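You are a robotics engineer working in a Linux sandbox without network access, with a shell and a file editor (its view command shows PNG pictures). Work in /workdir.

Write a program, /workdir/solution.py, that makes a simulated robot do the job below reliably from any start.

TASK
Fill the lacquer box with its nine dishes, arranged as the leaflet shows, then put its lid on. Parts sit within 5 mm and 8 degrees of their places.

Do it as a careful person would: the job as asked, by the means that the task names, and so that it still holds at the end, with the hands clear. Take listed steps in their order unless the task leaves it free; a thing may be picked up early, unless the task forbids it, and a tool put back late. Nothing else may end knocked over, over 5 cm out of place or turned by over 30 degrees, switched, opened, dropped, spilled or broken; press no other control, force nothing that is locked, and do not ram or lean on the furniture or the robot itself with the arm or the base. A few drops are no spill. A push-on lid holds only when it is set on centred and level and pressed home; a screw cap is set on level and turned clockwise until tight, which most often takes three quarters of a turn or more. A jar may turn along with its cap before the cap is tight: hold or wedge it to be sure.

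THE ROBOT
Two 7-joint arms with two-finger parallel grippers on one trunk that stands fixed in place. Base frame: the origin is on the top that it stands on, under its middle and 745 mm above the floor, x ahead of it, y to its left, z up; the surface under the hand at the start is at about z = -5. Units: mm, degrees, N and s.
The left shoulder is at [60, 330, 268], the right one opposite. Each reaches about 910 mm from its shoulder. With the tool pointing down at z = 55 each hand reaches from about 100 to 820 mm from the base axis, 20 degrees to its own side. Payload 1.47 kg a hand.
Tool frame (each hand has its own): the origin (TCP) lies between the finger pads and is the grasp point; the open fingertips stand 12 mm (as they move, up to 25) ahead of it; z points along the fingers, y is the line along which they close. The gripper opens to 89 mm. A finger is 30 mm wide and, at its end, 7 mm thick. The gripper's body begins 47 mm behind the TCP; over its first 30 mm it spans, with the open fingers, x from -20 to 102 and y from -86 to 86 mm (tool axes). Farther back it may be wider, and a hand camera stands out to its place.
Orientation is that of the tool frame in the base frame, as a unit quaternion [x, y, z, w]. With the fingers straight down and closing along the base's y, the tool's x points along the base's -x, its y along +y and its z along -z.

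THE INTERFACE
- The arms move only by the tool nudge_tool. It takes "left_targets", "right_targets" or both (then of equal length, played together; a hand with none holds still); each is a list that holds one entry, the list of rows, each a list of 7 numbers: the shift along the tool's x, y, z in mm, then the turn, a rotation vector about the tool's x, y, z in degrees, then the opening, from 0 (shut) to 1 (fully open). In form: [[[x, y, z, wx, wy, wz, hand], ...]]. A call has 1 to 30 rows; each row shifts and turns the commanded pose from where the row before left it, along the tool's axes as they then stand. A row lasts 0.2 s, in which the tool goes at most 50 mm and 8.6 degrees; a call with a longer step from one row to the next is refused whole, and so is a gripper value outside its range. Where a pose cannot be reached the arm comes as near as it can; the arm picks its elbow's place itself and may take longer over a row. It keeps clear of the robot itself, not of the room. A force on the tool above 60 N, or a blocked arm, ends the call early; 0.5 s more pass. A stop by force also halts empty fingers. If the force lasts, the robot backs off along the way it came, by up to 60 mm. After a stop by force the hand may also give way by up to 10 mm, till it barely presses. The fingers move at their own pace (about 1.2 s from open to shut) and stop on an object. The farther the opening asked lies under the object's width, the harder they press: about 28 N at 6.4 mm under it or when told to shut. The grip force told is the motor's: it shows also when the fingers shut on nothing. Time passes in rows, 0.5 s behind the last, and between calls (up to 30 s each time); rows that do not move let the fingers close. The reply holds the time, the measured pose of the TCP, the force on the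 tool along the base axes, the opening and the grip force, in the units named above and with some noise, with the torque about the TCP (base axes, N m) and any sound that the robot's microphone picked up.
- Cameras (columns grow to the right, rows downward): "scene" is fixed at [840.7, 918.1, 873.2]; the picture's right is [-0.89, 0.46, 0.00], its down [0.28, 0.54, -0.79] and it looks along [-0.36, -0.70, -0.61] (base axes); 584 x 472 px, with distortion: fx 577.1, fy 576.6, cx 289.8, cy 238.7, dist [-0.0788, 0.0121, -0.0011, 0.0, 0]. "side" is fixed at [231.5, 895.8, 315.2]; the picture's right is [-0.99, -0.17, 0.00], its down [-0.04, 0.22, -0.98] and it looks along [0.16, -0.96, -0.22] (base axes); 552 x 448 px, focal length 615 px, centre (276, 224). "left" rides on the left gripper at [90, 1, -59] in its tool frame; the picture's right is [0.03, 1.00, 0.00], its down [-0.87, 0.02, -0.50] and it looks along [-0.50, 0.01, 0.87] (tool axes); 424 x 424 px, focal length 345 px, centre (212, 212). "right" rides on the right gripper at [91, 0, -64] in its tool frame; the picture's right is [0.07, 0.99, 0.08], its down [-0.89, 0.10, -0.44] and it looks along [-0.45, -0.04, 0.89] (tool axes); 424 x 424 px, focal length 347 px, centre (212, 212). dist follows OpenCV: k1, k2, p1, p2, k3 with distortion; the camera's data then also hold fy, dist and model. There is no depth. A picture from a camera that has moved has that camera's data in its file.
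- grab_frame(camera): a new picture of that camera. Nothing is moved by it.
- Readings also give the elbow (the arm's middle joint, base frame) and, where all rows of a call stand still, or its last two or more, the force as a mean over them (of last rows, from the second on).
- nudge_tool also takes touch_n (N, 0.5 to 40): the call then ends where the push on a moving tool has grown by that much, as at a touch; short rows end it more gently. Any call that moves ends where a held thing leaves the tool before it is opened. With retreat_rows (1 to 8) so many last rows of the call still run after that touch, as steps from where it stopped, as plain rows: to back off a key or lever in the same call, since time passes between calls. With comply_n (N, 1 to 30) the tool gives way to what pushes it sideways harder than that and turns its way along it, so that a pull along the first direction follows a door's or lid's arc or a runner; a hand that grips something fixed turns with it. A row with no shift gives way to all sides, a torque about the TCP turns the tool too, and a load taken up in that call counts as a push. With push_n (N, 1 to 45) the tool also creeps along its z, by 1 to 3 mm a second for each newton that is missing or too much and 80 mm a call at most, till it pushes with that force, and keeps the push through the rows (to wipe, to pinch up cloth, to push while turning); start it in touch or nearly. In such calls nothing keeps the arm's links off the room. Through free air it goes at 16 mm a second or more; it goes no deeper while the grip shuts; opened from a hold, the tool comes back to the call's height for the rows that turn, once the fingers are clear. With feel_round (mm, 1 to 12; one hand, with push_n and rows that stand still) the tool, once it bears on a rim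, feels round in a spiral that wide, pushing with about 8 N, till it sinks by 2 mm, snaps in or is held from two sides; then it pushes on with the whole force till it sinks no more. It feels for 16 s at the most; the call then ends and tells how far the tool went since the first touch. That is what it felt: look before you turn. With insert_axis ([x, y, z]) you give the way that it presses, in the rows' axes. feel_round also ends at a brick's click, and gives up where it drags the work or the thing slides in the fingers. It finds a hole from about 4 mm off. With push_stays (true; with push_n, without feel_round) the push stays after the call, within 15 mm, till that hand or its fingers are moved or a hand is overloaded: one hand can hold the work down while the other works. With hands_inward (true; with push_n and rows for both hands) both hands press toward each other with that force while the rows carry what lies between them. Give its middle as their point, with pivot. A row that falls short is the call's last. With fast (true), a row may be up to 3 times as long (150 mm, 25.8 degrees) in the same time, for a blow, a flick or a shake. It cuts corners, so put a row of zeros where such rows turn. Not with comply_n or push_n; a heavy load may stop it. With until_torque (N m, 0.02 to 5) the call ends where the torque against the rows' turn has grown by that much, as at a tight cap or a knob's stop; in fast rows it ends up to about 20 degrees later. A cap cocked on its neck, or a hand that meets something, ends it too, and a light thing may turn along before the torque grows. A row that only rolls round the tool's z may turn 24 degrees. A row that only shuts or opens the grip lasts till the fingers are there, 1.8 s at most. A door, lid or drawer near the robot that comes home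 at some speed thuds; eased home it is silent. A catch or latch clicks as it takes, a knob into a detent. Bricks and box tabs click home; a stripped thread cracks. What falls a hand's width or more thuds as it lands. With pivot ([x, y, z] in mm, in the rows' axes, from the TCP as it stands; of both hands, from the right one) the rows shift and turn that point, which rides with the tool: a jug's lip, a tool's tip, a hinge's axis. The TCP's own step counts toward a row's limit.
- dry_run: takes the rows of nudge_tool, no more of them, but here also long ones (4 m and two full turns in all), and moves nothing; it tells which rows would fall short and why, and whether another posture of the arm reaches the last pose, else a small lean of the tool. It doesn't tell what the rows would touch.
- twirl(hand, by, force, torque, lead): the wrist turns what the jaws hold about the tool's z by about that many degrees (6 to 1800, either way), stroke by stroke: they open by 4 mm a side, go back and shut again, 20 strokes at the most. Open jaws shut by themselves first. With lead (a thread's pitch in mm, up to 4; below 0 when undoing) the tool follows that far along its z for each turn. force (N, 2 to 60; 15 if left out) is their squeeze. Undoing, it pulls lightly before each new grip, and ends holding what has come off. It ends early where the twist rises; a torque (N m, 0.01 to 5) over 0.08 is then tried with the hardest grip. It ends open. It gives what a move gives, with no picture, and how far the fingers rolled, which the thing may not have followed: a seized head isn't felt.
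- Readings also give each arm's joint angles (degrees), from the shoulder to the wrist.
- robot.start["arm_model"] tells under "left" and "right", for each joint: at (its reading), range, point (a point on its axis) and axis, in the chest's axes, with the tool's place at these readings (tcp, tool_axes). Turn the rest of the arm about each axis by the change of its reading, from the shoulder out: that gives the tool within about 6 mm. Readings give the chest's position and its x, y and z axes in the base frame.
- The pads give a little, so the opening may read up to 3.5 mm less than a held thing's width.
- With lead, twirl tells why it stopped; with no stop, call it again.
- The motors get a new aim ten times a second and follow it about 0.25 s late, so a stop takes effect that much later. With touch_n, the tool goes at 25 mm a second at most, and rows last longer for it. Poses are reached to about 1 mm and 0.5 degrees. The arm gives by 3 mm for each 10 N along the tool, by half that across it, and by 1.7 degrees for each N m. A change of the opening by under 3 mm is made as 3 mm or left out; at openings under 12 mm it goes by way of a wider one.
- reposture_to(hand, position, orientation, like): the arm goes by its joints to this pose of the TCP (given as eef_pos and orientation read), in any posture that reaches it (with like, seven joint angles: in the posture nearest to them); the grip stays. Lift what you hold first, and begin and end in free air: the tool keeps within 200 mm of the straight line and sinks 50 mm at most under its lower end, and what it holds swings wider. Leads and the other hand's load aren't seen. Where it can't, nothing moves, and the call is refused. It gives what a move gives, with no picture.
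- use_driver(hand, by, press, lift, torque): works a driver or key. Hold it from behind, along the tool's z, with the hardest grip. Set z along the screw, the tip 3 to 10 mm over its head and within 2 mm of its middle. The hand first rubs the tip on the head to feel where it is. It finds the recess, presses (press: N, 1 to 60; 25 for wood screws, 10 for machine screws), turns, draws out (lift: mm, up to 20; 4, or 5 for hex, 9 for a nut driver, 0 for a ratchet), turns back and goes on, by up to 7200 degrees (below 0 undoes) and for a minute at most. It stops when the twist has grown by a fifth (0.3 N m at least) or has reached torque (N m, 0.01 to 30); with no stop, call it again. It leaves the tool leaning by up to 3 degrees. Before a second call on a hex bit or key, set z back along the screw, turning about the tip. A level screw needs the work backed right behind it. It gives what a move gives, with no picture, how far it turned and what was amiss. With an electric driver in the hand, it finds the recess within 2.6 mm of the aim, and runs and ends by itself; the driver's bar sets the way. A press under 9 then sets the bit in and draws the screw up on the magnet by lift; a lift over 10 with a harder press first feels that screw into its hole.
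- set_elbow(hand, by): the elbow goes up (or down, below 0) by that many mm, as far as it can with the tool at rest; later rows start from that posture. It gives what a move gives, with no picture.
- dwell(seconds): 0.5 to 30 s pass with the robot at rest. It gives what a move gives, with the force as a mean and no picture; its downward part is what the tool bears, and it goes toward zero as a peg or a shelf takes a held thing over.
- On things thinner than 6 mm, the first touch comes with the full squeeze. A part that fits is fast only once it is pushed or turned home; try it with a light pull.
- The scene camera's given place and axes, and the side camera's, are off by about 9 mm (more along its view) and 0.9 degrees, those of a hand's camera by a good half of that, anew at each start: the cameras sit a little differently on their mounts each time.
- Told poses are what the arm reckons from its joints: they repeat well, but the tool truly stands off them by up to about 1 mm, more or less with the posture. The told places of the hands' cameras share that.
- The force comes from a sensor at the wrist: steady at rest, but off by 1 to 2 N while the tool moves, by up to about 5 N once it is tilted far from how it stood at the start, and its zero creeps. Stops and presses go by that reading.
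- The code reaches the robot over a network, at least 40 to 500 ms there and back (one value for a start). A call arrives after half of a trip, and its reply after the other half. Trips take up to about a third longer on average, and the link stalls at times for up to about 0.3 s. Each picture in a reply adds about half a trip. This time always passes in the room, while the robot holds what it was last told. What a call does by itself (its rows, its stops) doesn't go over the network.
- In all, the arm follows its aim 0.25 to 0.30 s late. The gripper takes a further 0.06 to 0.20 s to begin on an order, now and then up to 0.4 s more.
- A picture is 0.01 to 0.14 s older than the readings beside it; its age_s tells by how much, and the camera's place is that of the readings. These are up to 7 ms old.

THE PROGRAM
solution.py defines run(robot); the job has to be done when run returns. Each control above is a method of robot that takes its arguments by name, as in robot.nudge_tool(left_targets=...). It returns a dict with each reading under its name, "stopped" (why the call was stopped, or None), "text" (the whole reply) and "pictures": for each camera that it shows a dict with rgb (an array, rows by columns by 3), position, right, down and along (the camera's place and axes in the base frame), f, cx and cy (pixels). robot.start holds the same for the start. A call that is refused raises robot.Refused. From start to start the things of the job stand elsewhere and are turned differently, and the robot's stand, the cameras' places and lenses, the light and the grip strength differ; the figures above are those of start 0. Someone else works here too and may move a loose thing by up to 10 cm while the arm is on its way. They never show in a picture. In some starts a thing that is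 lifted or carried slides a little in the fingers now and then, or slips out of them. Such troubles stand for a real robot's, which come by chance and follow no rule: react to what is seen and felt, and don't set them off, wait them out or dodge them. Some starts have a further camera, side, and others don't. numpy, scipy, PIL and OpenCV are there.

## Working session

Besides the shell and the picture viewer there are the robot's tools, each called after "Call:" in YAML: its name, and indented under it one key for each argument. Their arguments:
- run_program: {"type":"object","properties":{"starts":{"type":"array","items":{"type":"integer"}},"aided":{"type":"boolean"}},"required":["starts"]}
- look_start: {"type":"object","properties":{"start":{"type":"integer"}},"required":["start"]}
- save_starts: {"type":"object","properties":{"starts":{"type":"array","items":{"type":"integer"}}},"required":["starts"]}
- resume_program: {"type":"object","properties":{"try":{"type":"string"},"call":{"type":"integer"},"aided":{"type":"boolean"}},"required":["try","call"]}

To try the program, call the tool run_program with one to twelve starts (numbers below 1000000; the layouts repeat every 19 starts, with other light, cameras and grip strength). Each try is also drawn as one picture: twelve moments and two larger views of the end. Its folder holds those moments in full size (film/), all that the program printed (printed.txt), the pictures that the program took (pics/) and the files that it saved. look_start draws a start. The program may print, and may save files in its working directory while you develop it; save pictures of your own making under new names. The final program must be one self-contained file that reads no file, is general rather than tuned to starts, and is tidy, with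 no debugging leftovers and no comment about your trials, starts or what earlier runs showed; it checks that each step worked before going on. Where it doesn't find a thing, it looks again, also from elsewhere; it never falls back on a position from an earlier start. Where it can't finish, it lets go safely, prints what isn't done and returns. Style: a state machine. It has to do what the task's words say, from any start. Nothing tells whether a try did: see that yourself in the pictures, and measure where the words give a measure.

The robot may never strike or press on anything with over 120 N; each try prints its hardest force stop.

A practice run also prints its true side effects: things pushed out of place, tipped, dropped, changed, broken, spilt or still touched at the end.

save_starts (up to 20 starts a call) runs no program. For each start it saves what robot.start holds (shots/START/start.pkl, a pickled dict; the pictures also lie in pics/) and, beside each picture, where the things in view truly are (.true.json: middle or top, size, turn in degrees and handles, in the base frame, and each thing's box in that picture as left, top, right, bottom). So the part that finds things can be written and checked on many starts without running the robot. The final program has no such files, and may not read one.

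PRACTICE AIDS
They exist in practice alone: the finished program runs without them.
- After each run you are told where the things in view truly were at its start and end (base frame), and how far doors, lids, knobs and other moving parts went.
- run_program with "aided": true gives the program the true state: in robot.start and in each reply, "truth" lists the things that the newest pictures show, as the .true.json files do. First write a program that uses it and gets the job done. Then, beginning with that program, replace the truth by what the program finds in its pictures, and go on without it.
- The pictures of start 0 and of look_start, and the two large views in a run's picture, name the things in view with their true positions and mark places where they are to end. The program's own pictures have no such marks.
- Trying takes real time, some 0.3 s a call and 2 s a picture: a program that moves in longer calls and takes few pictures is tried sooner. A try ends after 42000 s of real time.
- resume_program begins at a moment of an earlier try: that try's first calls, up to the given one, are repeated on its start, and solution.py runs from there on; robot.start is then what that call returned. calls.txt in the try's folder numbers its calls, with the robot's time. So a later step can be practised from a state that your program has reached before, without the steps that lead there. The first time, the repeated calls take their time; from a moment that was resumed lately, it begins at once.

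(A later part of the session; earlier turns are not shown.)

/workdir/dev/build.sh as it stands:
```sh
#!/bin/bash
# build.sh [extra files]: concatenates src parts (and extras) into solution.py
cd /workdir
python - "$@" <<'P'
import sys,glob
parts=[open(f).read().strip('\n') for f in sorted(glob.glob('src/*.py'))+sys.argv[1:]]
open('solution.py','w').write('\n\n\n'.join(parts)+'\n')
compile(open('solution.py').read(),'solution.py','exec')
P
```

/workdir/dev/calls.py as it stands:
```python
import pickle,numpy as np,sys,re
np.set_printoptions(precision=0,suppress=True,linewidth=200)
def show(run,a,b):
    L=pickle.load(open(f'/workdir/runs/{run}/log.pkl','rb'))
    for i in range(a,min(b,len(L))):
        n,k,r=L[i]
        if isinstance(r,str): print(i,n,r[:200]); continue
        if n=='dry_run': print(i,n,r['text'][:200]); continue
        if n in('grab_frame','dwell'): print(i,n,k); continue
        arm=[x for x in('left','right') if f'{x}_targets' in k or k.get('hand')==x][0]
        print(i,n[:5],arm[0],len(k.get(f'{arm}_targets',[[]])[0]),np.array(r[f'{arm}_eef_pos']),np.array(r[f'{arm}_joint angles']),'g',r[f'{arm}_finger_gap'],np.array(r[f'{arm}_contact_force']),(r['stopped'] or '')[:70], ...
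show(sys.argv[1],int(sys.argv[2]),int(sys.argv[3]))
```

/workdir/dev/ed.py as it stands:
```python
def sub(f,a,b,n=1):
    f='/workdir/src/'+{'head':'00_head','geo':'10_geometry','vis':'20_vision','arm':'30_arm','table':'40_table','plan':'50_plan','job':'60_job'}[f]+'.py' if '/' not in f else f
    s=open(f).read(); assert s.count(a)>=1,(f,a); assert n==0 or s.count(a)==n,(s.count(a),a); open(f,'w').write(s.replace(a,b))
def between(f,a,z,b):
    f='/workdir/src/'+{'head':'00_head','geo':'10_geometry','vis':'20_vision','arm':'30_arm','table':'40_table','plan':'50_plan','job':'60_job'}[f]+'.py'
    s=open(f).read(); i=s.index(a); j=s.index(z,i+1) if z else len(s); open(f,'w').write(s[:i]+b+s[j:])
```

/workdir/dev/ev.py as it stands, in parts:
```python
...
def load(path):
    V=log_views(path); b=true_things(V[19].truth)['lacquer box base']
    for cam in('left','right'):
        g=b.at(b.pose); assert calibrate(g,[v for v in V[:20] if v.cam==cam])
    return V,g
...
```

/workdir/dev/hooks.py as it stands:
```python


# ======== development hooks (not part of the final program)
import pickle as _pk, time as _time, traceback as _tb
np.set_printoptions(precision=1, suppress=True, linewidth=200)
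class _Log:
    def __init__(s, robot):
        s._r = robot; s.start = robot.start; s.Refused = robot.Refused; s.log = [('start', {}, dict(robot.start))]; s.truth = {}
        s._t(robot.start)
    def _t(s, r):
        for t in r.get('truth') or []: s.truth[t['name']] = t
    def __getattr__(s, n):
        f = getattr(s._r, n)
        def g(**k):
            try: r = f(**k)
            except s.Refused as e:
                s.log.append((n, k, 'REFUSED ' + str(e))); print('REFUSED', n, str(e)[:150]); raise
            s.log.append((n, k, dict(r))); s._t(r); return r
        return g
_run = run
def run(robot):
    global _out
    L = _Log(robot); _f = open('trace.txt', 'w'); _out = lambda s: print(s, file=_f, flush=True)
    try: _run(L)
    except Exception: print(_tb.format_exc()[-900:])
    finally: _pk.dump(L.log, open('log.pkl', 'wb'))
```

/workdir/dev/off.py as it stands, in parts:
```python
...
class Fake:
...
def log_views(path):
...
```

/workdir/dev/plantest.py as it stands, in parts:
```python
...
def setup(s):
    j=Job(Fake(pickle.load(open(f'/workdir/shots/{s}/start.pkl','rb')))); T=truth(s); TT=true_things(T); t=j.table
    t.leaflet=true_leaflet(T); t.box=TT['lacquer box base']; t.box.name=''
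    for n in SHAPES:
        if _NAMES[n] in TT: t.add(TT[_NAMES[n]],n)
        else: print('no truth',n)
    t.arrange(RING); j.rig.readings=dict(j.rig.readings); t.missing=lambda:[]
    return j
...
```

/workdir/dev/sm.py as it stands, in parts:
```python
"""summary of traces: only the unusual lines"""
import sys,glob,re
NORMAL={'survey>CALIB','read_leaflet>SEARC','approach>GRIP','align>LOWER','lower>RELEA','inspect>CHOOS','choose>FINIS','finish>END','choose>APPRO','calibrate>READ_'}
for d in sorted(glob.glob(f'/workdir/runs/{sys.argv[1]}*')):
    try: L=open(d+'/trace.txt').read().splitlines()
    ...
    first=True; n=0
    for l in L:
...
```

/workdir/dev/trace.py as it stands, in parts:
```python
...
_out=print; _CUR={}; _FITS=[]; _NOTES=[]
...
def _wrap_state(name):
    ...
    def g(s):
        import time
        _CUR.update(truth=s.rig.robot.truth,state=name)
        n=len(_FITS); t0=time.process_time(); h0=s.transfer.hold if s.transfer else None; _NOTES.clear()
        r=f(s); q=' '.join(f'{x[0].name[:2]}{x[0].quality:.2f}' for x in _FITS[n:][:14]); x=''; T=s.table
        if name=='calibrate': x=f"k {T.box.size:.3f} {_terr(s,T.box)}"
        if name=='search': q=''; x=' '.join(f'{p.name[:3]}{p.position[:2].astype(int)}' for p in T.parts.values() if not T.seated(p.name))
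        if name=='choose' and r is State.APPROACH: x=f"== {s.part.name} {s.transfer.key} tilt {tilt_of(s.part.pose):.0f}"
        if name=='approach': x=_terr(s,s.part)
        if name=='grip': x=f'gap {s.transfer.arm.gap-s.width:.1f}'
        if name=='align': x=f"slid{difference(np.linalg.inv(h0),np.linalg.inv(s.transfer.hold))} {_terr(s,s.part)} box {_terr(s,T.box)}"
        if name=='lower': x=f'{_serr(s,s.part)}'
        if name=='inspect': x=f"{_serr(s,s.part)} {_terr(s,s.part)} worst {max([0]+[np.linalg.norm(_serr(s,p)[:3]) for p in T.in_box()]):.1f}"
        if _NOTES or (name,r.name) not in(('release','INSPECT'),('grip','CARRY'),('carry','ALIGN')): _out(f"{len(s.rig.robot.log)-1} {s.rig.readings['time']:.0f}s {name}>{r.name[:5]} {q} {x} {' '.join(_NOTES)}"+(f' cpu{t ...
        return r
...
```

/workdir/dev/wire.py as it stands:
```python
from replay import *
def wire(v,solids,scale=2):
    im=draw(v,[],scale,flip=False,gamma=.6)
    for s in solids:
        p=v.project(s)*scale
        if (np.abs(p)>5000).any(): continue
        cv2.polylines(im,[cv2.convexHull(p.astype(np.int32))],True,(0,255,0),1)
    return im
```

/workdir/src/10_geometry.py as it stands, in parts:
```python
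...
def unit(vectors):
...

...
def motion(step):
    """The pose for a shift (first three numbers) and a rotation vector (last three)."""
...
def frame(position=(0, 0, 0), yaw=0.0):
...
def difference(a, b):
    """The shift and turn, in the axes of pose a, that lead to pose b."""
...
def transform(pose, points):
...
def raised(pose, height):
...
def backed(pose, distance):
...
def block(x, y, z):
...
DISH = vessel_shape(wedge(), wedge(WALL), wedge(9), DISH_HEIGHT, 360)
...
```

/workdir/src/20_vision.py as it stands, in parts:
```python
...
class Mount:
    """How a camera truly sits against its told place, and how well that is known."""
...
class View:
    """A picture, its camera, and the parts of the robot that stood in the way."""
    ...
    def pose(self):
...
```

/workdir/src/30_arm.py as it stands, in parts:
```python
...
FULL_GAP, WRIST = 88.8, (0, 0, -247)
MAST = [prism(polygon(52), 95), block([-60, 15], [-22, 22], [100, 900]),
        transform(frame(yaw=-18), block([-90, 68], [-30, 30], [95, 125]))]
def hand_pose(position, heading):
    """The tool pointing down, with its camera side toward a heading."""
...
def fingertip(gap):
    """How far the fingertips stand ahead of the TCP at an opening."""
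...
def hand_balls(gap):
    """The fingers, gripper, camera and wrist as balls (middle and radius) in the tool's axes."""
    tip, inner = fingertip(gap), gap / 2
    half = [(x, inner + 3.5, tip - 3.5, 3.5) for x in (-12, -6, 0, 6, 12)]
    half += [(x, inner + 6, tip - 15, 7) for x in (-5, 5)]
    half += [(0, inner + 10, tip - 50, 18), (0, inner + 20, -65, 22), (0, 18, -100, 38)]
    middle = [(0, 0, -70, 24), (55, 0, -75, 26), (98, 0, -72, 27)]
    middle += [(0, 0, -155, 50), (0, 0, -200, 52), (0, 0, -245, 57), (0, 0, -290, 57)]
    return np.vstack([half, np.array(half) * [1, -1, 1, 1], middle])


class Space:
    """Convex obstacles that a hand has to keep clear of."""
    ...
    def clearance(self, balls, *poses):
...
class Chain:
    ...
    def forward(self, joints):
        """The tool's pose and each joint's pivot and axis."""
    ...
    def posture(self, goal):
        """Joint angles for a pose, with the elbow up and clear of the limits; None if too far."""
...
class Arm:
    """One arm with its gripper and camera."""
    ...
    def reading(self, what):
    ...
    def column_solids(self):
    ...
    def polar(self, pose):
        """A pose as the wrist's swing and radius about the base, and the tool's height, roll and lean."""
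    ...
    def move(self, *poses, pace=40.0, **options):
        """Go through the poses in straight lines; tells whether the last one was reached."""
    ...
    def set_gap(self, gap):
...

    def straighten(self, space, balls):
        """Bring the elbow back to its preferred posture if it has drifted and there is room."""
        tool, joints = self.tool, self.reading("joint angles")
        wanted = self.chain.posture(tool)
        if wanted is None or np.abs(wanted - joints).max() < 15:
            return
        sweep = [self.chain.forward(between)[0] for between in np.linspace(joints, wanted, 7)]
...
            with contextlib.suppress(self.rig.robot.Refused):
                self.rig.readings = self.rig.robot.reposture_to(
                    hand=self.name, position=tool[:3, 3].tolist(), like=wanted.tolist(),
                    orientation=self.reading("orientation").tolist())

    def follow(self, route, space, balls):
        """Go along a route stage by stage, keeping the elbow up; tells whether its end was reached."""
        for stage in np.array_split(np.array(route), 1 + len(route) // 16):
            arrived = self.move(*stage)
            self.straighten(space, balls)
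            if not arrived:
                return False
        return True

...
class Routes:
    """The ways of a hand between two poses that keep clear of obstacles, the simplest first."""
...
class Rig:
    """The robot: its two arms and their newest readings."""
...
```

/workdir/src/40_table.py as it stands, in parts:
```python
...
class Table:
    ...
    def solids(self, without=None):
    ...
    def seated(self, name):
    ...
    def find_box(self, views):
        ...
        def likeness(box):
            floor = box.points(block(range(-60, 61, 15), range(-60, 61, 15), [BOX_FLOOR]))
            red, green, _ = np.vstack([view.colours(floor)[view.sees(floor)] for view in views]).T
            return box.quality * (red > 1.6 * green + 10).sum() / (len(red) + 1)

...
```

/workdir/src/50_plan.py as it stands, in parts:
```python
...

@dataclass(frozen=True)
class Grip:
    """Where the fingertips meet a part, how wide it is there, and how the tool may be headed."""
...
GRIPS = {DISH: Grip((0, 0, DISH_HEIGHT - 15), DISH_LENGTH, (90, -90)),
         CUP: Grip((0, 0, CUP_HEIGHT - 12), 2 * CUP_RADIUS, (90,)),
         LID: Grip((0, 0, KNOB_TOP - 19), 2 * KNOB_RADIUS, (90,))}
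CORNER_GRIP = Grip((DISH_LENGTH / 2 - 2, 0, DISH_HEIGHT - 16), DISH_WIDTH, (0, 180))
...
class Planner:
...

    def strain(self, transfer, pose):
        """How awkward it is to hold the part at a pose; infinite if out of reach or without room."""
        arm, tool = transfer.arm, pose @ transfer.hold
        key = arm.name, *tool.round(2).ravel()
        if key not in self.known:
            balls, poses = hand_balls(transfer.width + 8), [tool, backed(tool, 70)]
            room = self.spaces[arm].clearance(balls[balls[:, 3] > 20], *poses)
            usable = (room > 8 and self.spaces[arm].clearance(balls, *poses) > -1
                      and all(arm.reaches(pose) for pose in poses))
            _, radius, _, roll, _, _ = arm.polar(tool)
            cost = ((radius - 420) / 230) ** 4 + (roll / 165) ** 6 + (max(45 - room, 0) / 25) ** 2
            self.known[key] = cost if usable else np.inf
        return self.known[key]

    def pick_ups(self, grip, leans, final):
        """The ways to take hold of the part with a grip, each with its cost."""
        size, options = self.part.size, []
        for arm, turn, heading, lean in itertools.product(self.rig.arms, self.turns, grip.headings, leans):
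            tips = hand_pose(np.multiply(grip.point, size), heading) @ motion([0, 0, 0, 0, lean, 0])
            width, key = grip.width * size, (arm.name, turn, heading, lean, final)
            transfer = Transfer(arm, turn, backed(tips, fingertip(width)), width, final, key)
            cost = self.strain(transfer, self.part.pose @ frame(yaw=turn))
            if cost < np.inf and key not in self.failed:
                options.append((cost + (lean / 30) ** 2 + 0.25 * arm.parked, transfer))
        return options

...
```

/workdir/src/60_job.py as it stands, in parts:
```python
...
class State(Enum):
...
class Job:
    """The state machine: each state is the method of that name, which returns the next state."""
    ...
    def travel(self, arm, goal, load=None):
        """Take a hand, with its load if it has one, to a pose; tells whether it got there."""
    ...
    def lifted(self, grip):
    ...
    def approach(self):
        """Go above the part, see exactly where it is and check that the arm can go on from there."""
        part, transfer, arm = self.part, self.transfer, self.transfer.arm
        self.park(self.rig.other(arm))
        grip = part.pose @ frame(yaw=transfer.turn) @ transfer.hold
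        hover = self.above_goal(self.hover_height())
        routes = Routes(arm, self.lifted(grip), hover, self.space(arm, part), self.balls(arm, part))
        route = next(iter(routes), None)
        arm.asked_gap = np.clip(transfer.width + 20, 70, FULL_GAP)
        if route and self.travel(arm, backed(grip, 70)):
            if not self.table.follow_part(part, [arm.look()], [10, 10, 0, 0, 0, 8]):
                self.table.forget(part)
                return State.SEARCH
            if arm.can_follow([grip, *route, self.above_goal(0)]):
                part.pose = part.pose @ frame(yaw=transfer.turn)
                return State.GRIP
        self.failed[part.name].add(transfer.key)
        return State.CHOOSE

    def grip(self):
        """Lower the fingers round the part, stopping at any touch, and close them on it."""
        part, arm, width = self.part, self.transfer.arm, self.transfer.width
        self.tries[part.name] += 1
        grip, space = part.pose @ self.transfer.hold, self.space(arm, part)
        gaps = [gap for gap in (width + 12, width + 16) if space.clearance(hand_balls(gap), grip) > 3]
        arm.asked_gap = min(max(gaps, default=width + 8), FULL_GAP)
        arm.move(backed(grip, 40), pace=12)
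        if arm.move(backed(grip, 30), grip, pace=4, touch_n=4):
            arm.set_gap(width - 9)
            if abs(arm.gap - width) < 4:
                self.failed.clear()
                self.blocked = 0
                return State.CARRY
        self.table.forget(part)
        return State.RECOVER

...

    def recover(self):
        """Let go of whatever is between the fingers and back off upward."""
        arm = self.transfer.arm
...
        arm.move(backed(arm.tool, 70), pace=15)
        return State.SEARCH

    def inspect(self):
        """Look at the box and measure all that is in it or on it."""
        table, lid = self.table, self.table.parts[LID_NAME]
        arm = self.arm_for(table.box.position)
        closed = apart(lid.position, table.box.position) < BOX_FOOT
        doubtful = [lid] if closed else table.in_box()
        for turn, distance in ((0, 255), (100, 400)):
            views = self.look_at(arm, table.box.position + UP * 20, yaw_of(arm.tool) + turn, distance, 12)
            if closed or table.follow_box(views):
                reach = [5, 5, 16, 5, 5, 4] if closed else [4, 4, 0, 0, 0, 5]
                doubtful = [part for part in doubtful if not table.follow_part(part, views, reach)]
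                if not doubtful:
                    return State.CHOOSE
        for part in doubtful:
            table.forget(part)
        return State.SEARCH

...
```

```bash
cd /workdir/dev; sed -i 's/s.transfer.arm.gap-s.width/s.transfer.arm.gap-s.transfer.width/' trace.py; sed -i 's/\[-900:\]/[-400:]/' hooks.py; for s in 39 40; do sed 's/  */ /g' ../runs/015_start$s/trace.txt | cut -c1-420; done; python sm.py 015 | grep -v '^##' | grep '!' | cut -c1-200; cat ../runs/015*/trace.txt | grep -c '!'
```

```text
33 66s survey>CALIB 
71 151s calibrate>READ_ 0.83 0.82 0.83 0.85 0.80 0.74 0.77 0.78 0.74 0.84 0.88 0.00 0.00 0.74 k 0.998 terr[ 0.3 0.8 0.1 -0.1] 
71 151s read_leaflet>SEARC 0.84 0.78 0.38 0.83 0.74 0.71 0.75 0.76 0.74 0.79 0.77 0.52 0.35 0.66 cpu6
131 286s search>CHOOS pin[119 -37] juj[356 564] ses[280 396] wal[200 512] apr[ 320 -127] ber[229 96] gin[277 205] ric[ 384 -205] pol[ 199 -221] lid[668 460] 
131 286s choose>APPRO == pollen dish ('right', 0, 90, 30, False) tilt 0 
142 313s approach>GRIP po0.89 po0.89 terr[-0.6 -0.4 0.1 -0.3] 
32 56s survey>CALIB 
70 126s calibrate>READ_ 0.86 0.87 0.75 0.72 0.85 0.81 0.84 0.86 0.81 0.92 0.80 0.00 0.00 0.68 k 0.962 terr[ 0.2 0.7 -0.2 -0. ] 
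70 126s read_leaflet>SEARC 0.92 0.87 0.42 0.85 0.85 0.82 0.82 0.86 0.87 0.82 0.84 0.35 0.35 cpu7
101 183s search>CHOOS lid[218 681] pin[345 449] juj[245 61] wal[186 391] pol[113 209] apr[119 65] ber[ 308 -154] gin[307 -37] ric[ 205 -149] ses[-12 482] 
101 183s choose>APPRO == pollen dish ('right', 0, -90, 45, False) tilt 0 
114 212s approach>SEARC po0.05 po0.07 terr[-37.1 -39. -0.2 -9.5] 
148 266s search>CHOOS lid[218 681] pin[345 449] juj[245 61] wal[186 391] apr[119 65] ber[ 308 -154] gin[307 -37] ric[ 205 -149] ses[-12 482] pol[130 157] cpu4
148 266s choose>APPRO == pollen dish ('right', 0, 90, -15, False) tilt 0 
157 284s approach>GRIP po0.89 po0.89 terr[-0.2 0.2 -0.2 0.3] 
0
```

```bash
cd /workdir; dev/build.sh dev/trace.py dev/hooks.py; python -m pyflakes solution.py 2>&1 | head; grep -n "self.width\|\.fold\|refold" src/60_job.py
```

```text
python3.13: No module named pyflakes
```

Call:
run_program:
  starts: [21,41,45,46]
  aided: true

```text
start 21: the program ran to its end; ended at 763 s after 403 calls; force stops 0; side effects: none; picture: runs/016_start21/film.png
truly, at the start (base frame, mm): lacquer box base middle [312.0, 219.0, 4.0], turned 102.0 degrees; jujube dish middle [245.0, 62.0, 9.0], turned 70.0 degrees; rice puff dish middle [205.0, -149.0, 9.0], turned 100.0 degrees; ginkgo nut dish middle [307.0, -38.0, 9.0], turned -97.0 degrees; dried apricot dish middle [120.0, 66.0, 9.0], turned 33.0 degrees; black sesame sweet dish middle [-13.0, 483.0, 9.0], turned -111.0 degrees; pine pollen sweet dish middle [114.0, 210.0, 9.0], turned -129.0 degrees; berry sweet dish middle [308.0, -154.0, 9.0], turned 74.0 degrees; walnut dish middle [187.0, 392.0, 9.0], turned -71.0 degrees; pine nut cup middle [346.0, 449.0, 17.0], turned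 -6.0 degrees; lacquer box lid middle [221.0, 681.0, 33.0], turned 39.0 degrees; lacquer box leaflet middle [536.0, 265.0, 136.0], turned -83.0 degrees
truly, at the end (base frame, mm): lacquer box base middle [311.0, 220.0, 4.0], turned 102.0 degrees; jujube dish middle [255.0, 207.0, 17.0], turned -168.0 degrees; rice puff dish middle [279.0, 170.0, 17.0], turned -123.0 degrees; ginkgo nut dish middle [324.0, 162.0, 17.0], turned -78.0 degrees; dried apricot dish middle [360.0, 188.0, 17.0], turned -33.0 degrees; black sesame sweet dish middle [368.0, 232.0, 17.0], turned 12.0 degrees; pine pollen sweet dish middle [343.0, 269.0, 17.0], turned 57.0 degrees; berry sweet dish middle [300.0, 277.0, 17.0], turned 102.0 degrees; pine nut cup middle [311.0, 220.0, 24.0], turned -123.0 degrees; lacquer box lid middle [312.0, 220.0, 40.0], turned -79.0 degrees
The box is filled and its lid is on.

start 41: the program ran to its end; ended at 615 s after 324 calls; force stops 0; side effects: none; picture: runs/016_start41/film.png
truly, at the start (base frame, mm): lacquer box base middle [349.0, -18.0, 5.0], turned -76.0 degrees; jujube dish middle [242.0, 227.0, 11.0], turned 145.0 degrees; rice puff dish middle [114.0, 64.0, 11.0], turned -33.0 degrees; ginkgo nut dish middle [360.0, 139.0, 11.0], turned 76.0 degrees; dried apricot dish middle [391.0, -190.0, 11.0], turned 123.0 degrees; black sesame sweet dish middle [148.0, -73.0, 11.0], turned -16.0 degrees; pine pollen sweet dish middle [229.0, -203.0, 11.0], turned 76.0 degrees; berry sweet dish middle [81.0, 198.0, 11.0], turned 121.0 degrees; walnut dish middle [484.0, -291.0, 11.0], turned 77.0 degrees; pine nut cup middle [291.0, -401.0, 18.0], turned -65.0 degrees; lacquer box lid middle [385.0, 420.0, 34.0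], turned 36.0 degrees; lacquer box leaflet middle [609.0, 68.0, 123.0], turned -84.0 degrees; shed crock middle [701.0, -417.0, 74.0], turned -64.0 degrees
truly, at the end (base frame, mm): lacquer box base middle [348.0, -18.0, 5.0], turned -76.0 degrees; jujube dish middle [293.0, -31.0, 18.0], turned -166.0 degrees; ginkgo nut dish middle [364.0, -75.0, 18.0], turned -76.0 degrees; dried apricot dish middle [399.0, -48.0, 18.0], turned -32.0 degrees; black sesame sweet dish middle [405.0, -3.0, 18.0], turned 14.0 degrees; pine pollen sweet dish middle [379.0, 32.0, 18.0], turned 59.0 degrees; walnut dish middle [298.0, 14.0, 18.0], turned 149.0 degrees; pine nut cup middle [349.0, -17.0, 26.0], turned 14.0 degrees; lacquer box lid middle [349.0, -17.0, 41.0], turned -31.0 degrees
The box is filled and its lid is on.

start 45: the program ran to its end; ended at 728 s after 383 calls; force stops 0; side effects: none; picture: runs/016_start45/film.png
truly, at the start (base frame, mm): lacquer box base middle [343.0, 59.0, 11.0], turned -95.0 degrees; jujube dish middle [144.0, 166.0, 17.0], turned 18.0 degrees; rice puff dish middle [42.0, 142.0, 17.0], turned 60.0 degrees; ginkgo nut dish middle [77.0, -210.0, 17.0], turned 156.0 degrees; dried apricot dish middle [295.0, 458.0, 17.0], turned -43.0 degrees; black sesame sweet dish middle [284.0, 267.0, 17.0], turned 65.0 degrees; pine pollen sweet dish middle [465.0, 239.0, 17.0], turned -135.0 degrees; berry sweet dish middle [164.0, -183.0, 17.0], turned -33.0 degrees; walnut dish middle [398.0, -299.0, 17.0], turned 52.0 degrees; pine nut cup middle [153.0, 56.0, 25.0], turned 168.0 degrees; lacquer box lid middle [505.0, 430.0, 43.0], turned -173.0 degrees; lacquer box leaflet middle [625.0, -58.0, 126.0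], turned -95.0 degrees
truly, at the end (base frame, mm): lacquer box base middle [342.0, 59.0, 11.0], turned -95.0 degrees; jujube dish middle [277.0, 66.0, 25.0], turned 175.0 degrees; dried apricot dish middle [385.0, 10.0, 25.0], turned -49.0 degrees; black sesame sweet dish middle [408.0, 53.0, 25.0], turned -5.0 degrees; pine pollen sweet dish middle [393.0, 101.0, 25.0], turned 40.0 degrees; berry sweet dish middle [350.0, 124.0, 25.0], turned 84.0 degrees; walnut dish middle [302.0, 110.0, 25.0], turned 130.0 degrees; pine nut cup middle [342.0, 59.0, 34.0], turned 175.0 degrees; lacquer box lid middle [343.0, 58.0, 51.0], turned 130.0 degrees
The box is filled and its lid is on.

start 46: the program ran to its end; ended at 417 s after 237 calls; force stops 0; side effects: none; picture: runs/016_start46/film.png
truly, at the start (base frame, mm): lacquer box base middle [362.0, -60.0, 1.0], turned -63.0 degrees; jujube dish middle [25.0, 212.0, 6.0], turned 80.0 degrees; rice puff dish middle [515.0, -309.0, 6.0], turned -97.0 degrees; ginkgo nut dish middle [141.0, 68.0, 6.0], turned -105.0 degrees; dried apricot dish middle [114.0, -74.0, 6.0], turned 30.0 degrees; black sesame sweet dish middle [355.0, -468.0, 6.0], turned 131.0 degrees; pine pollen sweet dish middle [510.0, -201.0, 6.0], turned -103.0 degrees; berry sweet dish middle [298.0, -350.0, 6.0], turned -1.0 degrees; walnut dish middle [294.0, 174.0, 6.0], turned -131.0 degrees; pine nut cup middle [168.0, -156.0, 13.0], turned -72.0 degrees; lacquer box lid middle [293.0, 357.0, 29.0], turned 176.0 degrees; lacquer box leaflet middle [611.0, 64.0, 129.0], turned -62.0 degrees
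truly, at the end (base frame, mm): lacquer box base middle [363.0, -60.0, 1.0], turned -63.0 degrees; jujube dish middle [25.0, 212.0, 6.0], turned 80.0 degrees; rice puff dish middle [346.0, -116.0, 14.0], turned -108.0 degrees; ginkgo nut dish middle [390.0, -112.0, 14.0], turned -63.0 degrees; dried apricot dish middle [418.0, -78.0, 14.0], turned -19.0 degrees; black sesame sweet dish middle [414.0, -33.0, 14.0], turned 26.0 degrees; pine pollen sweet dish middle [381.0, -5.0, 14.0], turned 72.0 degrees; berry sweet dish middle [337.0, -8.0, 14.0], turned 116.0 degrees; walnut dish middle [307.0, -41.0, 14.0], turned 162.0 degrees; pine nut cup middle [168.0, -156.0, 13.0], turned -72.0 degrees; lacquer box lid middle [293.0, 357.0, 29.0], turned 176.0 degrees
Found no way to put the jujube dish in its place.
Not in place: lid, pine nut cup, jujube dish
```

```bash
cd /workdir/dev; python sm.py 016; tail -5 ../runs/016_start46/trace.txt | cut -c1-300; python calls.py 016_start46 224 238; grep -h 'False' ../runs/016*/trace.txt | cut -d= -f3 | tr '\n' ';'
```

```text
## 016_start21 763s picks 16 The box is filled and its lid is on.
   70 134s choose>APPRO == pollen dish ('left', 0, -90, 45, False) tilt 0 
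   115 234s choose>APPRO == sesame dish ('left', 0, -90, -15, False) tilt 0 
   161 320s choose>APPRO == apricot dish ('left', 0, 0, 0, False) tilt 0 
   232 445s grip>RECOV gap 16.4 touch10.8
   234 448s recover>SEARC 
   237 453s search>CHOOS lid[218 680] pin[345 449] juj[245 60] wal[186 391] ric[ 205 -149] ber[ 278 -210] 
   256 486s choose>APPRO == walnut dish ('left', 0, 0, 45, False) tilt 0 
   262 496s approach>CHOOS wa0.83 wa0.83 terr[-0.1 0.9 -0.5 0. ] 
## 016_start41 615s picks 11 The box is filled and its lid is on.
   164 321s choose>APPRO == berry dish ('left', 0, 90, -30, False) tilt 0 
## 016_start45 728s picks 15 The box is filled and its lid is on.
   138 269s choose>APPRO == ginkgo dish ('left', 0, -90, -30, False) tilt 0 
   176 340s choose>APPRO == berry dish ('left', 0, 90, -15, False) tilt 0 
   237 452s choose>APPRO == rice dish ('right', 0, 90, 15, False) tilt 0 
   263 501s grip>RECOV gap -8.3 
   265 504s recover>SEARC 
   267 508s search>CHOOS lid[505 429] pin[153 55] juj[143 165] ric[ 364 -172] 
   285 542s choose>APPRO == jujube dish ('right', 0, 90, 30, False) tilt 0 
## 016_start46 417s picks 8 Found no way to put the jujube dish in its place. | Not in place: lid, pine nut cup, jujube dish
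   221 376s choose>APPRO == jujube dish ('left', 0, -90, 45, False) tilt 0 
   231 400s approach>CHOOS ju0.90 ju0.90 terr[ 0.1 -0.1 -0.9 0.5] 
221 376s inspect>CHOOS 0.80 0.80 se0.70 se0.70 po0.67 po0.62 gi0.76 gi0.76 wa0.85 wa0.85 be0.77 be0.77 ap0.61 ap0.61 [ 1.   1.  -0.   0.9  0. ] terr[ 0.2 -0.8 -0.8  0.5] worst 2.0 
221 376s choose>APPRO  == jujube dish ('left', 0, -90, 45, False) tilt 0 
231 400s approach>CHOOS ju0.90 ju0.90 terr[ 0.1 -0.1 -0.9  0.5] 
231 400s choose>FINIS   
237 417s finish>END   
224 nudge r 13 [ 189. -556.  330.] [-12. -53. -29. 135. -22.  94. -62.] g 88.9 [ 0. -0.  0.] 
225 repos r 0 [ 189. -556.  330.] [-57. -44.  -2. 136.  -1.  87. -89.] g 88.9 [ 0. -0.  1.] 
226 nudge l 13 [347. 236. 249.] [-36. -69.  42. 154.  44.  75. -23.] g 75.9 [0. 0. 0.] 
227 repos l 0 [347. 237. 248.] [ 22. -49.  -0. 157.  -7.  57.  21.] g 75.9 [-0.  1. -0.] 
228 nudge l 12 [154. 116. 156.] [ 49. -63.  51. 170.  15.  59.  78.] g 75.9 [0. 0. 0.] 
229 nudge l 12 [-41. 224.  72.] [ 92. -38.  80. 163.  14.  69. 135.] g 75.9 [0. 1. 0.] 
230 grab_frame {'camera': 'left'}
231 dry_run left hand would fall short: row 1, 2, 3, 4, 5, 6, 7, 8, 9, 10, 11, 12, 13, 14, 15, 16, 17, 18, 19, 20, 21, 22 (row 1: the arm would meet the robot's body; short by 43.0 mm and 0.0 degrees; another pos
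232 nudge l 13 [173.  86. 135.] [ 68. -42.  18. 173. -25.  44.  94.] g 88.9 [0. 0. 0.] 
233 repos l 0 [173.  86. 135.] [ 95. -40. -11. 170. -47.  54. 110.] g 88.9 [0. 0. 0.] 
234 nudge l 12 [356. 242. 233.] [ 73. -67. -43. 154. -49.  74.  40.] g 88.9 [0. 0. 0.] 
235 repos l 0 [356. 242. 232.] [ 16. -47.   0. 159.   1.  52.  -2.] g 88.9 [ 0.  0. -0.] 
236 nudge l 12 [190. 554. 331.] [ -2. -57. -32. 134. -27.  97. -55.] g 88.9 [ 0.  1. -0.] 
237 repos l 0 [191. 554. 331.] [-56. -44.  -2. 136.  -2.  87. -88.] g 88.9 [-0.  0.  0.] 
 pollen dish ('left', 0, -90, 45, False) tilt 0 ; sesame dish ('left', 0, -90, -15, False) tilt 0 ; apricot dish ('left', 0, 0, 0, False) tilt 0 ; walnut dish ('left', 0, 0, 45, False) tilt 0 ; walnut dish ('left', 0, 90, -15, False) tilt 0 ; berry dish ('left', 0, 90, -30, False) tilt 0 ; ginkgo dish ('left', 0, -90, -30, False) tilt 0 ; berry dish ('left', 0, 90, -15, False) tilt 0 ; rice dish ('right', 0, 90, 15, False) tilt 0 ; jujube dish ('right', 0, 90, 30, False) tilt 0 ; jujube dish ('left', 0, -90, 45, False) tilt 0 ;
```

```bash
cd /workdir/dev; cat > exp4.py <<'E'
def _st(self,space,balls):
    j=self.reading('joint angles'); w=self.chain.posture(self.tool); t=self.tool; t0=self.rig.readings['time']
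    if w is None or np.abs(w-j).max()<15: return
    try: self.rig.readings=self.rig.robot.set_elbow(hand=self.name,by=200)
    except self.rig.robot.Refused as e: _out('REF '+str(e)); return
    _out(f"0 0 E {(j-w).round()} > {(self.reading('joint angles')-w).round()} j2 {w[1]:.0f} d {np.abs(difference(t,self.tool)).max():.1f} t {self.rig.readings['time']-t0:.1f}")
Arm.straighten=_st
SLOT_ORDER=(4,)
_ch=Job.choose
def _c(s):
    if s.table.seated('jujube dish'): return State.FINISH
    return _ch(s)
Job.choose=_c
E
cd ..; dev/build.sh dev/exp4.py dev/trace.py dev/hooks.py
```

```text
(no output)
```

Call:
run_program:
  starts: [46]
  aided: true

```text
start 46: the program ran to its end; ended at 164 s after 93 calls; force stops 0; side effects: none; picture: runs/017_start46/film.png
truly, at the start (base frame, mm): lacquer box base middle [362.0, -60.0, 1.0], turned -63.0 degrees; jujube dish middle [25.0, 212.0, 6.0], turned 80.0 degrees; rice puff dish middle [515.0, -309.0, 6.0], turned -97.0 degrees; ginkgo nut dish middle [141.0, 68.0, 6.0], turned -105.0 degrees; dried apricot dish middle [114.0, -74.0, 6.0], turned 30.0 degrees; black sesame sweet dish middle [355.0, -468.0, 6.0], turned 131.0 degrees; pine pollen sweet dish middle [510.0, -201.0, 6.0], turned -103.0 degrees; berry sweet dish middle [298.0, -350.0, 6.0], turned -1.0 degrees; walnut dish middle [294.0, 174.0, 6.0], turned -131.0 degrees; pine nut cup middle [168.0, -156.0, 13.0], turned -72.0 degrees; lacquer box lid middle [293.0, 357.0, 29.0], turned 176.0 degrees; lacquer box leaflet middle [611.0, 64.0, 129.0], turned -62.0 degrees
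truly, at the end (base frame, mm): lacquer box base middle [362.0, -60.0, 1.0], turned -63.0 degrees; jujube dish middle [25.0, 212.0, 6.0], turned 80.0 degrees; rice puff dish middle [515.0, -309.0, 6.0], turned -97.0 degrees; ginkgo nut dish middle [141.0, 68.0, 6.0], turned -105.0 degrees; dried apricot dish middle [114.0, -74.0, 6.0], turned 30.0 degrees; black sesame sweet dish middle [355.0, -468.0, 6.0], turned 131.0 degrees; pine pollen sweet dish middle [510.0, -201.0, 6.0], turned -103.0 degrees; berry sweet dish middle [298.0, -350.0, 6.0], turned -1.0 degrees; walnut dish middle [294.0, 174.0, 6.0], turned -131.0 degrees; pine nut cup middle [168.0, -156.0, 13.0], turned -72.0 degrees; lacquer box lid middle [293.0, 357.0, 29.0], turned 176.0 degrees
Found no way to put the jujube dish in its place.
Not in place: lid, pine nut cup, apricot dish, berry dish, ginkgo dish, jujube dish, pollen dish, rice dish, sesame dish, walnut dish
```

```bash
cd /workdir; sed 's/  */ /g; s/\. / /g' runs/017_start46/trace.txt | cut -c1-200 | head -60
```

```text
0 0 E [ 32 -3 -18 -0 -12 2 16.] > [ 22 -1 -12 -0 -8 1 11.] j2 -37 d 0.4 t 1.0
0 0 E [-17 -1 10 -0 6 0 -8.] > [-17 -1 10 -0 6 0 -8.] j2 -36 d 0.1 t 0.9
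0 0 E [-38 -4 21 -1 14 3 -19.] > [-31 -3 17 -0 11 2 -15.] j2 -37 d 0.8 t 1.0
0 0 E [-53 -9 27 -1 20 6 -28.] > [-19 -1 11 0 7 1 -9.] j2 -37 d 0.3 t 1.5
0 0 E [-42 -5 22 -1 15 3 -21.] > [-34 -3 18 -0 12 2 -17.] j2 -37 d 0.2 t 0.9
0 0 E [ 21 -1 -12 -0 -8 1 10.] > [ 21 -1 -12 -0 -8 1 10.] j2 -37 d 0.1 t 0.9
0 0 E [-19 -1 11 -0 7 1 -9.] > [-19 -1 11 -0 7 1 -9.] j2 -36 d 0.0 t 0.8
0 0 E [-41 -5 22 -1 15 3 -20.] > [-11 -0 6 -0 4 0 -5.] j2 -36 d 0.3 t 1.4
0 0 E [-32 -3 18 -0 11 2 -16.] > [-20 -1 11 -0 7 1 -10.] j2 -36 d 0.1 t 1.1
31 43s survey>CALIB 
0 0 E [ 40 -6 -22 -1 -16 4 22.] > [ 18 -1 -11 -0 -7 1 9.] j2 -41 d 0.8 t 1.2
0 0 E [ 73 -23 -37 -4 -35 18 46.] > [ 21 -2 -14 -0 -10 1 12.] j2 -43 d 0.5 t 1.6
0 0 E [-48 -4 44 0 7 -1 -7.] > [-48 -4 44 -0 7 -1 -7.] j2 -8 d 0.3 t 0.9
0 0 E [-37 8 48 -2 -21 9 14.] > [-23 3 29 -1 -12 4 7.] j2 25 d 0.5 t 1.1
0 0 E [-32 6 41 0 -19 -0 13.] > [-24 3 31 0 -13 -1 9.] j2 25 d 0.5 t 1.0
0 0 E [-36 4 42 -1 -13 1 9.] > [-17 1 19 -0 -5 0 4.] j2 14 d 0.2 t 1.3
0 0 E [-22 0 22 0 -1 -0 1.] > [-22 0 22 0 -1 -0 1.] j2 2 d 0.3 t 0.8
0 0 E [-37 -0 37 0 2 -0 -1.] > [-37 -0 37 0 2 -0 -1.] j2 -2 d 0.2 t 0.9
0 0 E [-15 -1 14 0 4 -1 -4.] > [-15 -1 14 -0 4 -0 -4.] j2 -15 d 0.4 t 0.9
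0 0 E [ 31 -4 -19 -1 -14 3 18.] > [ 24 -2 -15 -0 -11 2 13.] j2 -44 d 0.4 t 1.0
0 0 E [-21 -1 18 -0 10 1 -8.] > [-21 -1 18 -0 10 1 -8.] j2 -24 d 0.2 t 0.9
0 0 E [-65 -7 62 1 15 -2 -11.] > [-36 -1 35 0 5 -1 -4.] j2 -6 d 0.6 t 1.3
0 0 E [-47 5 50 -1 -9 3 7.] > [-48 5 50 -1 -9 3 7.] j2 9 d 0.3 t 0.9
0 0 E [-58 7 62 0 -13 -1 10.] > [-40 3 42 0 -7 -1 5.] j2 7 d 0.8 t 1.2
0 0 E [-49 -2 48 0 4 0 -3.] > [-49 -2 48 0 4 0 -3.] j2 -3 d 0.4 t 0.9
0 0 E [-24 -1 23 -1 7 3 -5.] > [-24 -1 23 -1 7 3 -5.] j2 -15 d 0.2 t 0.9
0 0 E [-48 -8 46 0 24 -2 -19.] > [-20 -1 19 0 8 -2 -6.] j2 -19 d 0.5 t 1.3
76 118s calibrate>READ_ 0.84 0.00 0.00 0.81 0.73 0.80 0.86 0.85 0.82 0.92 0.89 0.84 0.00 0.90 k 0.955 terr[ 0.2 -0.4 -1.2 -0.3] 
76 118s read_leaflet>SEARC 0.91 0.78 0.35 0.78 0.81 0.71 0.74 0.71 0.81 0.75 0.80 0.30 0.41 0.37 cpu6
76 118s search>CHOOS lid[292 357] pin[ 166 -156] juj[ 23 213] ses[ 354 -469] gin[139 67] pol[ 509 -201] wal[293 174] ric[ 514 -310] apr[112 -73] ber[ 297 -350] 
76 118s choose>APPRO == jujube dish ('left', 0, -90, 45, False) tilt 0 
0 0 E [ 40 -6 -25 -1 -18 5 23.] > [ 22 -2 -14 -0 -10 1 12.] j2 -43 d 0.8 t 1.1
0 0 E [-41 -10 33 -2 37 7 -31.] > [-15 -1 13 -0 13 0 -11.] j2 -49 d 0.8 t 1.2
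0 0 E [-55 -26 62 1 62 -6 -51.] > [-20 -2 20 1 14 -7 -13.] j2 -45 d 0.8 t 1.5
0 0 E [-28 -9 31 0 12 -2 -11.] > [-26 -8 28 0 10 -2 -9.] j2 -13 d 0.8 t 2.0
87 147s approach>CHOOS ju0.91 ju0.91 terr[ 0.1 -0 -1.2 0.4] 
87 147s choose>FINIS 
0 0 E [-25 -2 26 2 19 -10 -15.] > [-17 -0 17 1 12 -7 -10.] j2 -47 d 0.2 t 1.0
0 0 E [ 49 -13 -36 -3 -39 16 33.] > [ 22 -2 -18 -1 -18 4 16.] j2 -47 d 0.7 t 1.2
0 0 E [ 84 -30 -38 -5 -39 25 54.] > [ 16 -1 -11 -0 -7 1 9.] j2 -43 d 0.3 t 2.1
93 164s finish>END 
```

```bash
cd /workdir/dev; sed -i "s/r\['text'\]\[:200\]/re.sub(r'(\\\\d+, )+','..',r['text'])/" calls.py; python calls.py 017_start46 82 88; cat > t.py <<'E'
from plantest import *
j=setup(8); t=j.table; p=t.parts['jujube dish']; a=j.rig.arms[0]
for g,h,lean in((GRIPS[DISH],-90,45),(GRIPS[DISH],90,55),(CORNER_GRIP,180,-30),(CORNER_GRIP,180,-25),(CORNER_GRIP,0,30)):
    w=g.width*p.size; tool=p.pose@backed(hand_pose(np.multiply(g.point,p.size),h)@motion([0,0,0,0,lean,0]),fingertip(w))
    for d in(0,70):
        q=a.chain.posture(backed(tool,d)); print(h,lean,d,q if q is None else q.round(),transform(backed(tool,d),WRIST).round(),transform(backed(tool,d),(98,0,-72)).round())
E
python t.py
```

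```text
82 nudge l 12 [154. 118. 155.] [ 43. -71.  58. 170.  26.  62.  69.] g 75.9 [0. 0. 0.] 
83 set_e l 0 [154. 117. 155.] [ 78. -47.  16. 170. -22.  61. 107.] g 75.9 [-0.  0.  0.] 
84 nudge l 12 [-40. 225.  72.] [105. -22.  63. 164.  -2.  67. 151.] g 75.9 [0. 1. 0.] 
85 set_e l 0 [-40. 224.  71.] [107. -20.  60. 164.  -4.  67. 152.] g 75.9 [0. 0. 0.] 
86 grab_frame {'camera': 'left'}
87 dry_run left hand would fall short: row ..14 (row 1: the arm would meet the robot's body; short by 43.0 mm and 0.0 degrees; another posture of the arm reaches the last pose)
-90 45 0 [137.  -5.  18. 171. -28.  56. 169.] [-162.  245.  198.] [ 28. 212. 143.]
-90 45 70 [133. -12.  31. 163. -15.  69. 162.] [-211.  254.  247.] [-21. 220. 193.]
90 55 0 [ -39.   25.   71.  169.    2.   53. -151.] [242. 174. 162.] [ 46. 208. 142.]
90 55 70 [  32.    1.    4.  159.   22.   73. -171.] [299. 164. 202.] [102. 198. 182.]
180 -30 0 [104. -17.   0. 175.   3.  52.   2.] [  6. 107. 237.] [  7. 109.  36.]
180 -30 70 [103. -25.  -0. 166.   2.  68.   2.] [  0.  72. 297.] [ 1. 75. 97.]
180 -25 0 [102. -25.   3. 180.   4.  50.   1.] [ 10. 127. 247.] [  7. 112.  47.]
180 -25 70 [104. -34.  -0. 171.   2.  68.   3.] [  5.  98. 311.] [  2.  83. 111.]
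0 30 0 [ 151.  -27.  -58.  174.  -27.   56. -157.] [  6. 107. 237.] [ 36. 276. 134.]
0 30 70 [ 148.  -35.  -49.  165.  -21.   72. -156.] [  0.  72. 297.] [ 30. 242. 195.]
```

```bash
cd /workdir/dev; cat > e1.py <<'E'
from ed import *
between('arm','    def straighten(self','    def follow(self','''    def straighten(self, space, balls):
        """Bring a drifted elbow back up: by the joints if the hand has room to sway, else slowly."""
        robot, tool, joints = self.rig.robot, self.tool, self.reading("joint angles")
        wanted = self.chain.posture(tool)
        if wanted is None or np.abs(wanted - joints).max() < 20:
            return
        sweep = [self.chain.forward(between)[0] for between in np.linspace(joints, wanted, 7)]
        with contextlib.suppress(robot.Refused):
            if np.abs(difference(tool, sweep[3])).max() < space.clearance(balls, *sweep) - 10:
                self.rig.readings = robot.reposture_to(
                    hand=self.name, position=tool[:3, 3].tolist(), like=wanted.tolist(),
                    orientation=self.reading("orientation").tolist())
            else:
                self.rig.readings = robot.set_elbow(hand=self.name, by=200)

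''')
between('plan','    def strain(self','    def pick_ups','''    def strain(self, transfer, pose):
        """How awkward it is to hold the part at a pose; infinite if out of reach or without room."""
        arm, tool = transfer.arm, pose @ transfer.hold
        key = arm.name, *tool.round(2).ravel()
        if key not in self.known:
            space, balls = self.spaces[arm], hand_balls(transfer.width + 8)
            poses = tool, standoff(tool, space, balls)
            room = space.clearance(balls[balls[:, 3] > 20], *poses)
            usable = room > 8 and space.clearance(balls, *poses) > -1 and all(map(arm.reaches, poses))
            _, radius, _, roll, _, _ = arm.polar(tool)
            cost = ((radius - 420) / 230) ** 4 + (roll / 165) ** 6 + (max(45 - room, 0) / 25) ** 2
            self.known[key] = cost if usable else np.inf
        return self.known[key]

''')
sub('plan','''@dataclass
class Transfer''','''def standoff(grip, space, balls):
    """Where the hand looks before it grips: back along the tool or straight up, as there is room."""
    return max(backed(grip, 70), raised(grip, 70), key=lambda pose: min(space.clearance(balls, pose), 25))


@dataclass
class Transfer''')
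sub('plan','range(-60, 61, 15)','range(-60, 61, 10)')
sub('job','''        routes = Routes(arm, self.lifted(grip), hover, self.space(arm, part), self.balls(arm, part))
        route = next(iter(routes), None)
''','''        space = self.space(arm, part)
        route = next(iter(Routes(arm, self.lifted(grip), hover, space, self.balls(arm, part))), None)
''')
sub('job','self.travel(arm, backed(grip, 70))','self.travel(arm, standoff(grip, space, hand_balls(transfer.width + 8)))')
sub('job','''        arm.move(backed(grip, 40), pace=12)
        if arm.move(backed(grip, 30), grip, pace=4, touch_n=4):
''','''        away = unit((standoff(grip, space, hand_balls(width + 8)) - grip)[:3, 3])
        if arm.move(frame(40 * away) @ grip, pace=12) and arm.move(grip, pace=4, touch_n=4):
''')
between('job','    def recover(self','    def inspect','''    def recover(self):
        """Let go of whatever is between the fingers and back off."""
        arm = self.transfer.arm
        arm.set_gap(max(arm.gap + 4, self.transfer.width + 8))
        arm.move(standoff(arm.tool, Space(self.rig.solids(arm)), self.balls(arm)), pace=15)
        return State.SEARCH

''')
s=open('exp4.py').read(); open('exp4.py','w').write(s[s.index('SLOT_ORDER'):])
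E
python e1.py; python plantest.py 2 3 7 8; cd ..; dev/build.sh dev/exp4.py dev/trace.py dev/hooks.py
```

```text
2 True pol:l-20 ses:l-20 apr:l0C wal:l40C
3 True ber:l-30
7 True gin:r-20 ber:r-10 ric:r10 juj:r-10
Found no way to put the jujube dish in its place.
8 False xjuj
```

Call:
run_program:
  starts: [46]
  aided: true

```text
start 46: the program ran to its end; ended at 296 s after 161 calls; force stops 0; side effects: none; picture: runs/018_start46/film.png
truly, at the start (base frame, mm): lacquer box base middle [362.0, -60.0, 1.0], turned -63.0 degrees; jujube dish middle [25.0, 212.0, 6.0], turned 80.0 degrees; rice puff dish middle [515.0, -309.0, 6.0], turned -97.0 degrees; ginkgo nut dish middle [141.0, 68.0, 6.0], turned -105.0 degrees; dried apricot dish middle [114.0, -74.0, 6.0], turned 30.0 degrees; black sesame sweet dish middle [355.0, -468.0, 6.0], turned 131.0 degrees; pine pollen sweet dish middle [510.0, -201.0, 6.0], turned -103.0 degrees; berry sweet dish middle [298.0, -350.0, 6.0], turned -1.0 degrees; walnut dish middle [294.0, 174.0, 6.0], turned -131.0 degrees; pine nut cup middle [168.0, -156.0, 13.0], turned -72.0 degrees; lacquer box lid middle [293.0, 357.0, 29.0], turned 176.0 degrees; lacquer box leaflet middle [611.0, 64.0, 129.0], turned -62.0 degrees
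truly, at the end (base frame, mm): lacquer box base middle [362.0, -61.0, 1.0], turned -63.0 degrees; jujube dish middle [310.0, -88.0, 14.0], turned -153.0 degrees; rice puff dish middle [515.0, -309.0, 6.0], turned -97.0 degrees; ginkgo nut dish middle [141.0, 68.0, 6.0], turned -105.0 degrees; dried apricot dish middle [114.0, -74.0, 6.0], turned 30.0 degrees; black sesame sweet dish middle [355.0, -468.0, 6.0], turned 131.0 degrees; pine pollen sweet dish middle [510.0, -201.0, 6.0], turned -103.0 degrees; berry sweet dish middle [298.0, -350.0, 6.0], turned -1.0 degrees; walnut dish middle [294.0, 174.0, 6.0], turned -131.0 degrees; pine nut cup middle [168.0, -156.0, 13.0], turned -72.0 degrees; lacquer box lid middle [293.0, 357.0, 29.0], turned 176.0 degrees
Not in place: lid, pine nut cup, apricot dish, berry dish, ginkgo dish, pollen dish, rice dish, sesame dish, walnut dish
```

```bash
cd /workdir; sed 's/  */ /g; s/\. / /g' runs/018_start46/trace.txt | cut -c1-200 | tail -n +5| head -40; python dev/calls.py 018_start46 0 999 | grep dry
```

```text
66 111s choose>APPRO == jujube dish ('left', 0, -90, 50, False) tilt 0 
77 143s approach>SEARC ju0.12 ju0.12 terr[ -0.6 -53.2 -1 -5 ] 
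114 208s search>CHOOS lid[292 357] pin[ 166 -156] ses[ 354 -469] gin[139 67] pol[ 509 -201] ric[ 514 -309] wal[293 174] apr[112 -73] ber[ 297 -350] juj[-29 218] cpu4
114 208s choose>APPRO == jujube dish ('left', 0, 90, -30, False) tilt 0 
125 234s approach>GRIP ju0.82 ju0.82 terr[ 0.2 -0.1 -1 0.2] 
133 249s align>LOWER ju0.91 ju0.91 slid[ 0.5 -1.5 -0.2 0.5 0.1 0.3] terr[ 0.3 1 -0.3 0.8] box terr[ 0.4 -0.4 -1 -0.3] 
136 253s lower>RELEA [ -14 -162.6 -6.7 -62.4 0.3] touch5.0
140 260s inspect>CHOOS 0.83 0.83 [ -14.7 -162.6 -7.2 -62.3 0 ] terr[ 1.2 0.7 -1 0.3] worst 0.0 
140 260s choose>APPRO == jujube dish ('left', 0, 90, 0, True) tilt 0 
143 263s approach>GRIP ju0.90 ju0.90 terr[ 0.8 0.9 -1 -0.2] 
149 272s align>LOWER ju0.82 ju0.83 0.89 slid[ 0.5 -0.7 -0.4 -0.2 -0.4 -0.1] terr[ 1.4 -0 -0.8 0.2] box terr[ 0.3 -1.3 -1 -0.1] 
153 280s lower>RELEA [ 1.3 0.4 0.6 -0.3 0.3] touch7.3
157 286s inspect>CHOOS 0.84 0.84 ju0.82 ju0.82 [ 1 0.6 -0 0.1 0 ] terr[ 1.3 -0.5 -0.8 -0.3] worst 1.2 
157 286s choose>FINIS 
161 296s finish>END Traceback (most recent call last):
  File "/workdir/dev/calls.py", line 12, in <module>
    show(sys.argv[1],int(sys.argv[2]),int(sys.argv[3]))
    ~~~~^^^^^^^^^^^^^^^^^^^^^^^^^^^^^^^^^^^^^^^^^^^^^^^
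  File "/workdir/dev/calls.py", line 10, in show
    arm=[x for x in('left','right') if f'{x}_targets' in k or k.get('hand')==x][0]
        ~~~~~~~~~~~~~~~~~~~~~~~~~~~~~~~~~~~~~~~~~~~~~~~~~~~~~~~~~~~~~~~~~~~~~~~^^^
IndexError: list index out of range
```

```bash
cd /workdir/dev; sed -i "s/if n in('grab_frame','dwell')/if n in('grab_frame','dwell','start')/" calls.py; cat > e1.py <<'E'
from ed import *
sub('arm','[(0, 0, -155, 50), (0, 0, -200, 52), (0, 0, -245, 57), (0, 0, -290, 57)]','[(0, 0, -155, 50), (0, 0, -205, 50), (0, 0, -255, 55)]')
sub('arm','block([-60, 15], [-22, 22], [100, 900])','block([-60, 12], [-18, 18], [100, 900])')
E
python e1.py; cat > t.py <<'E'
from wire import *
out=[]
pole=block([-20,5],[-12,12],[125,400])
for run,ii in(('013_start40',(51,26)),('013_start38',(162,)),('013_start44',(83,))):
    V=log_views(run)
    for v in V:
        if v.i in ii: out.append(wire(v,[MAST[0],MAST[2],pole],1))
st=pickle.load(open('/workdir/shots/7/start.pkl','rb')); v=View(st['pictures']['scene'],Mount(),[])
im=wire(v,[MAST[0],MAST[2],pole]+Rig(Fake(st)).arms[1].column_solids(),2)[:424,-424:]
cv2.imwrite('/workdir/view/a.png',np.hstack(out[:1]+out[2:]+[im]))
E
python t.py; python plantest.py 8
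```

```text
8 True juj:l50
```

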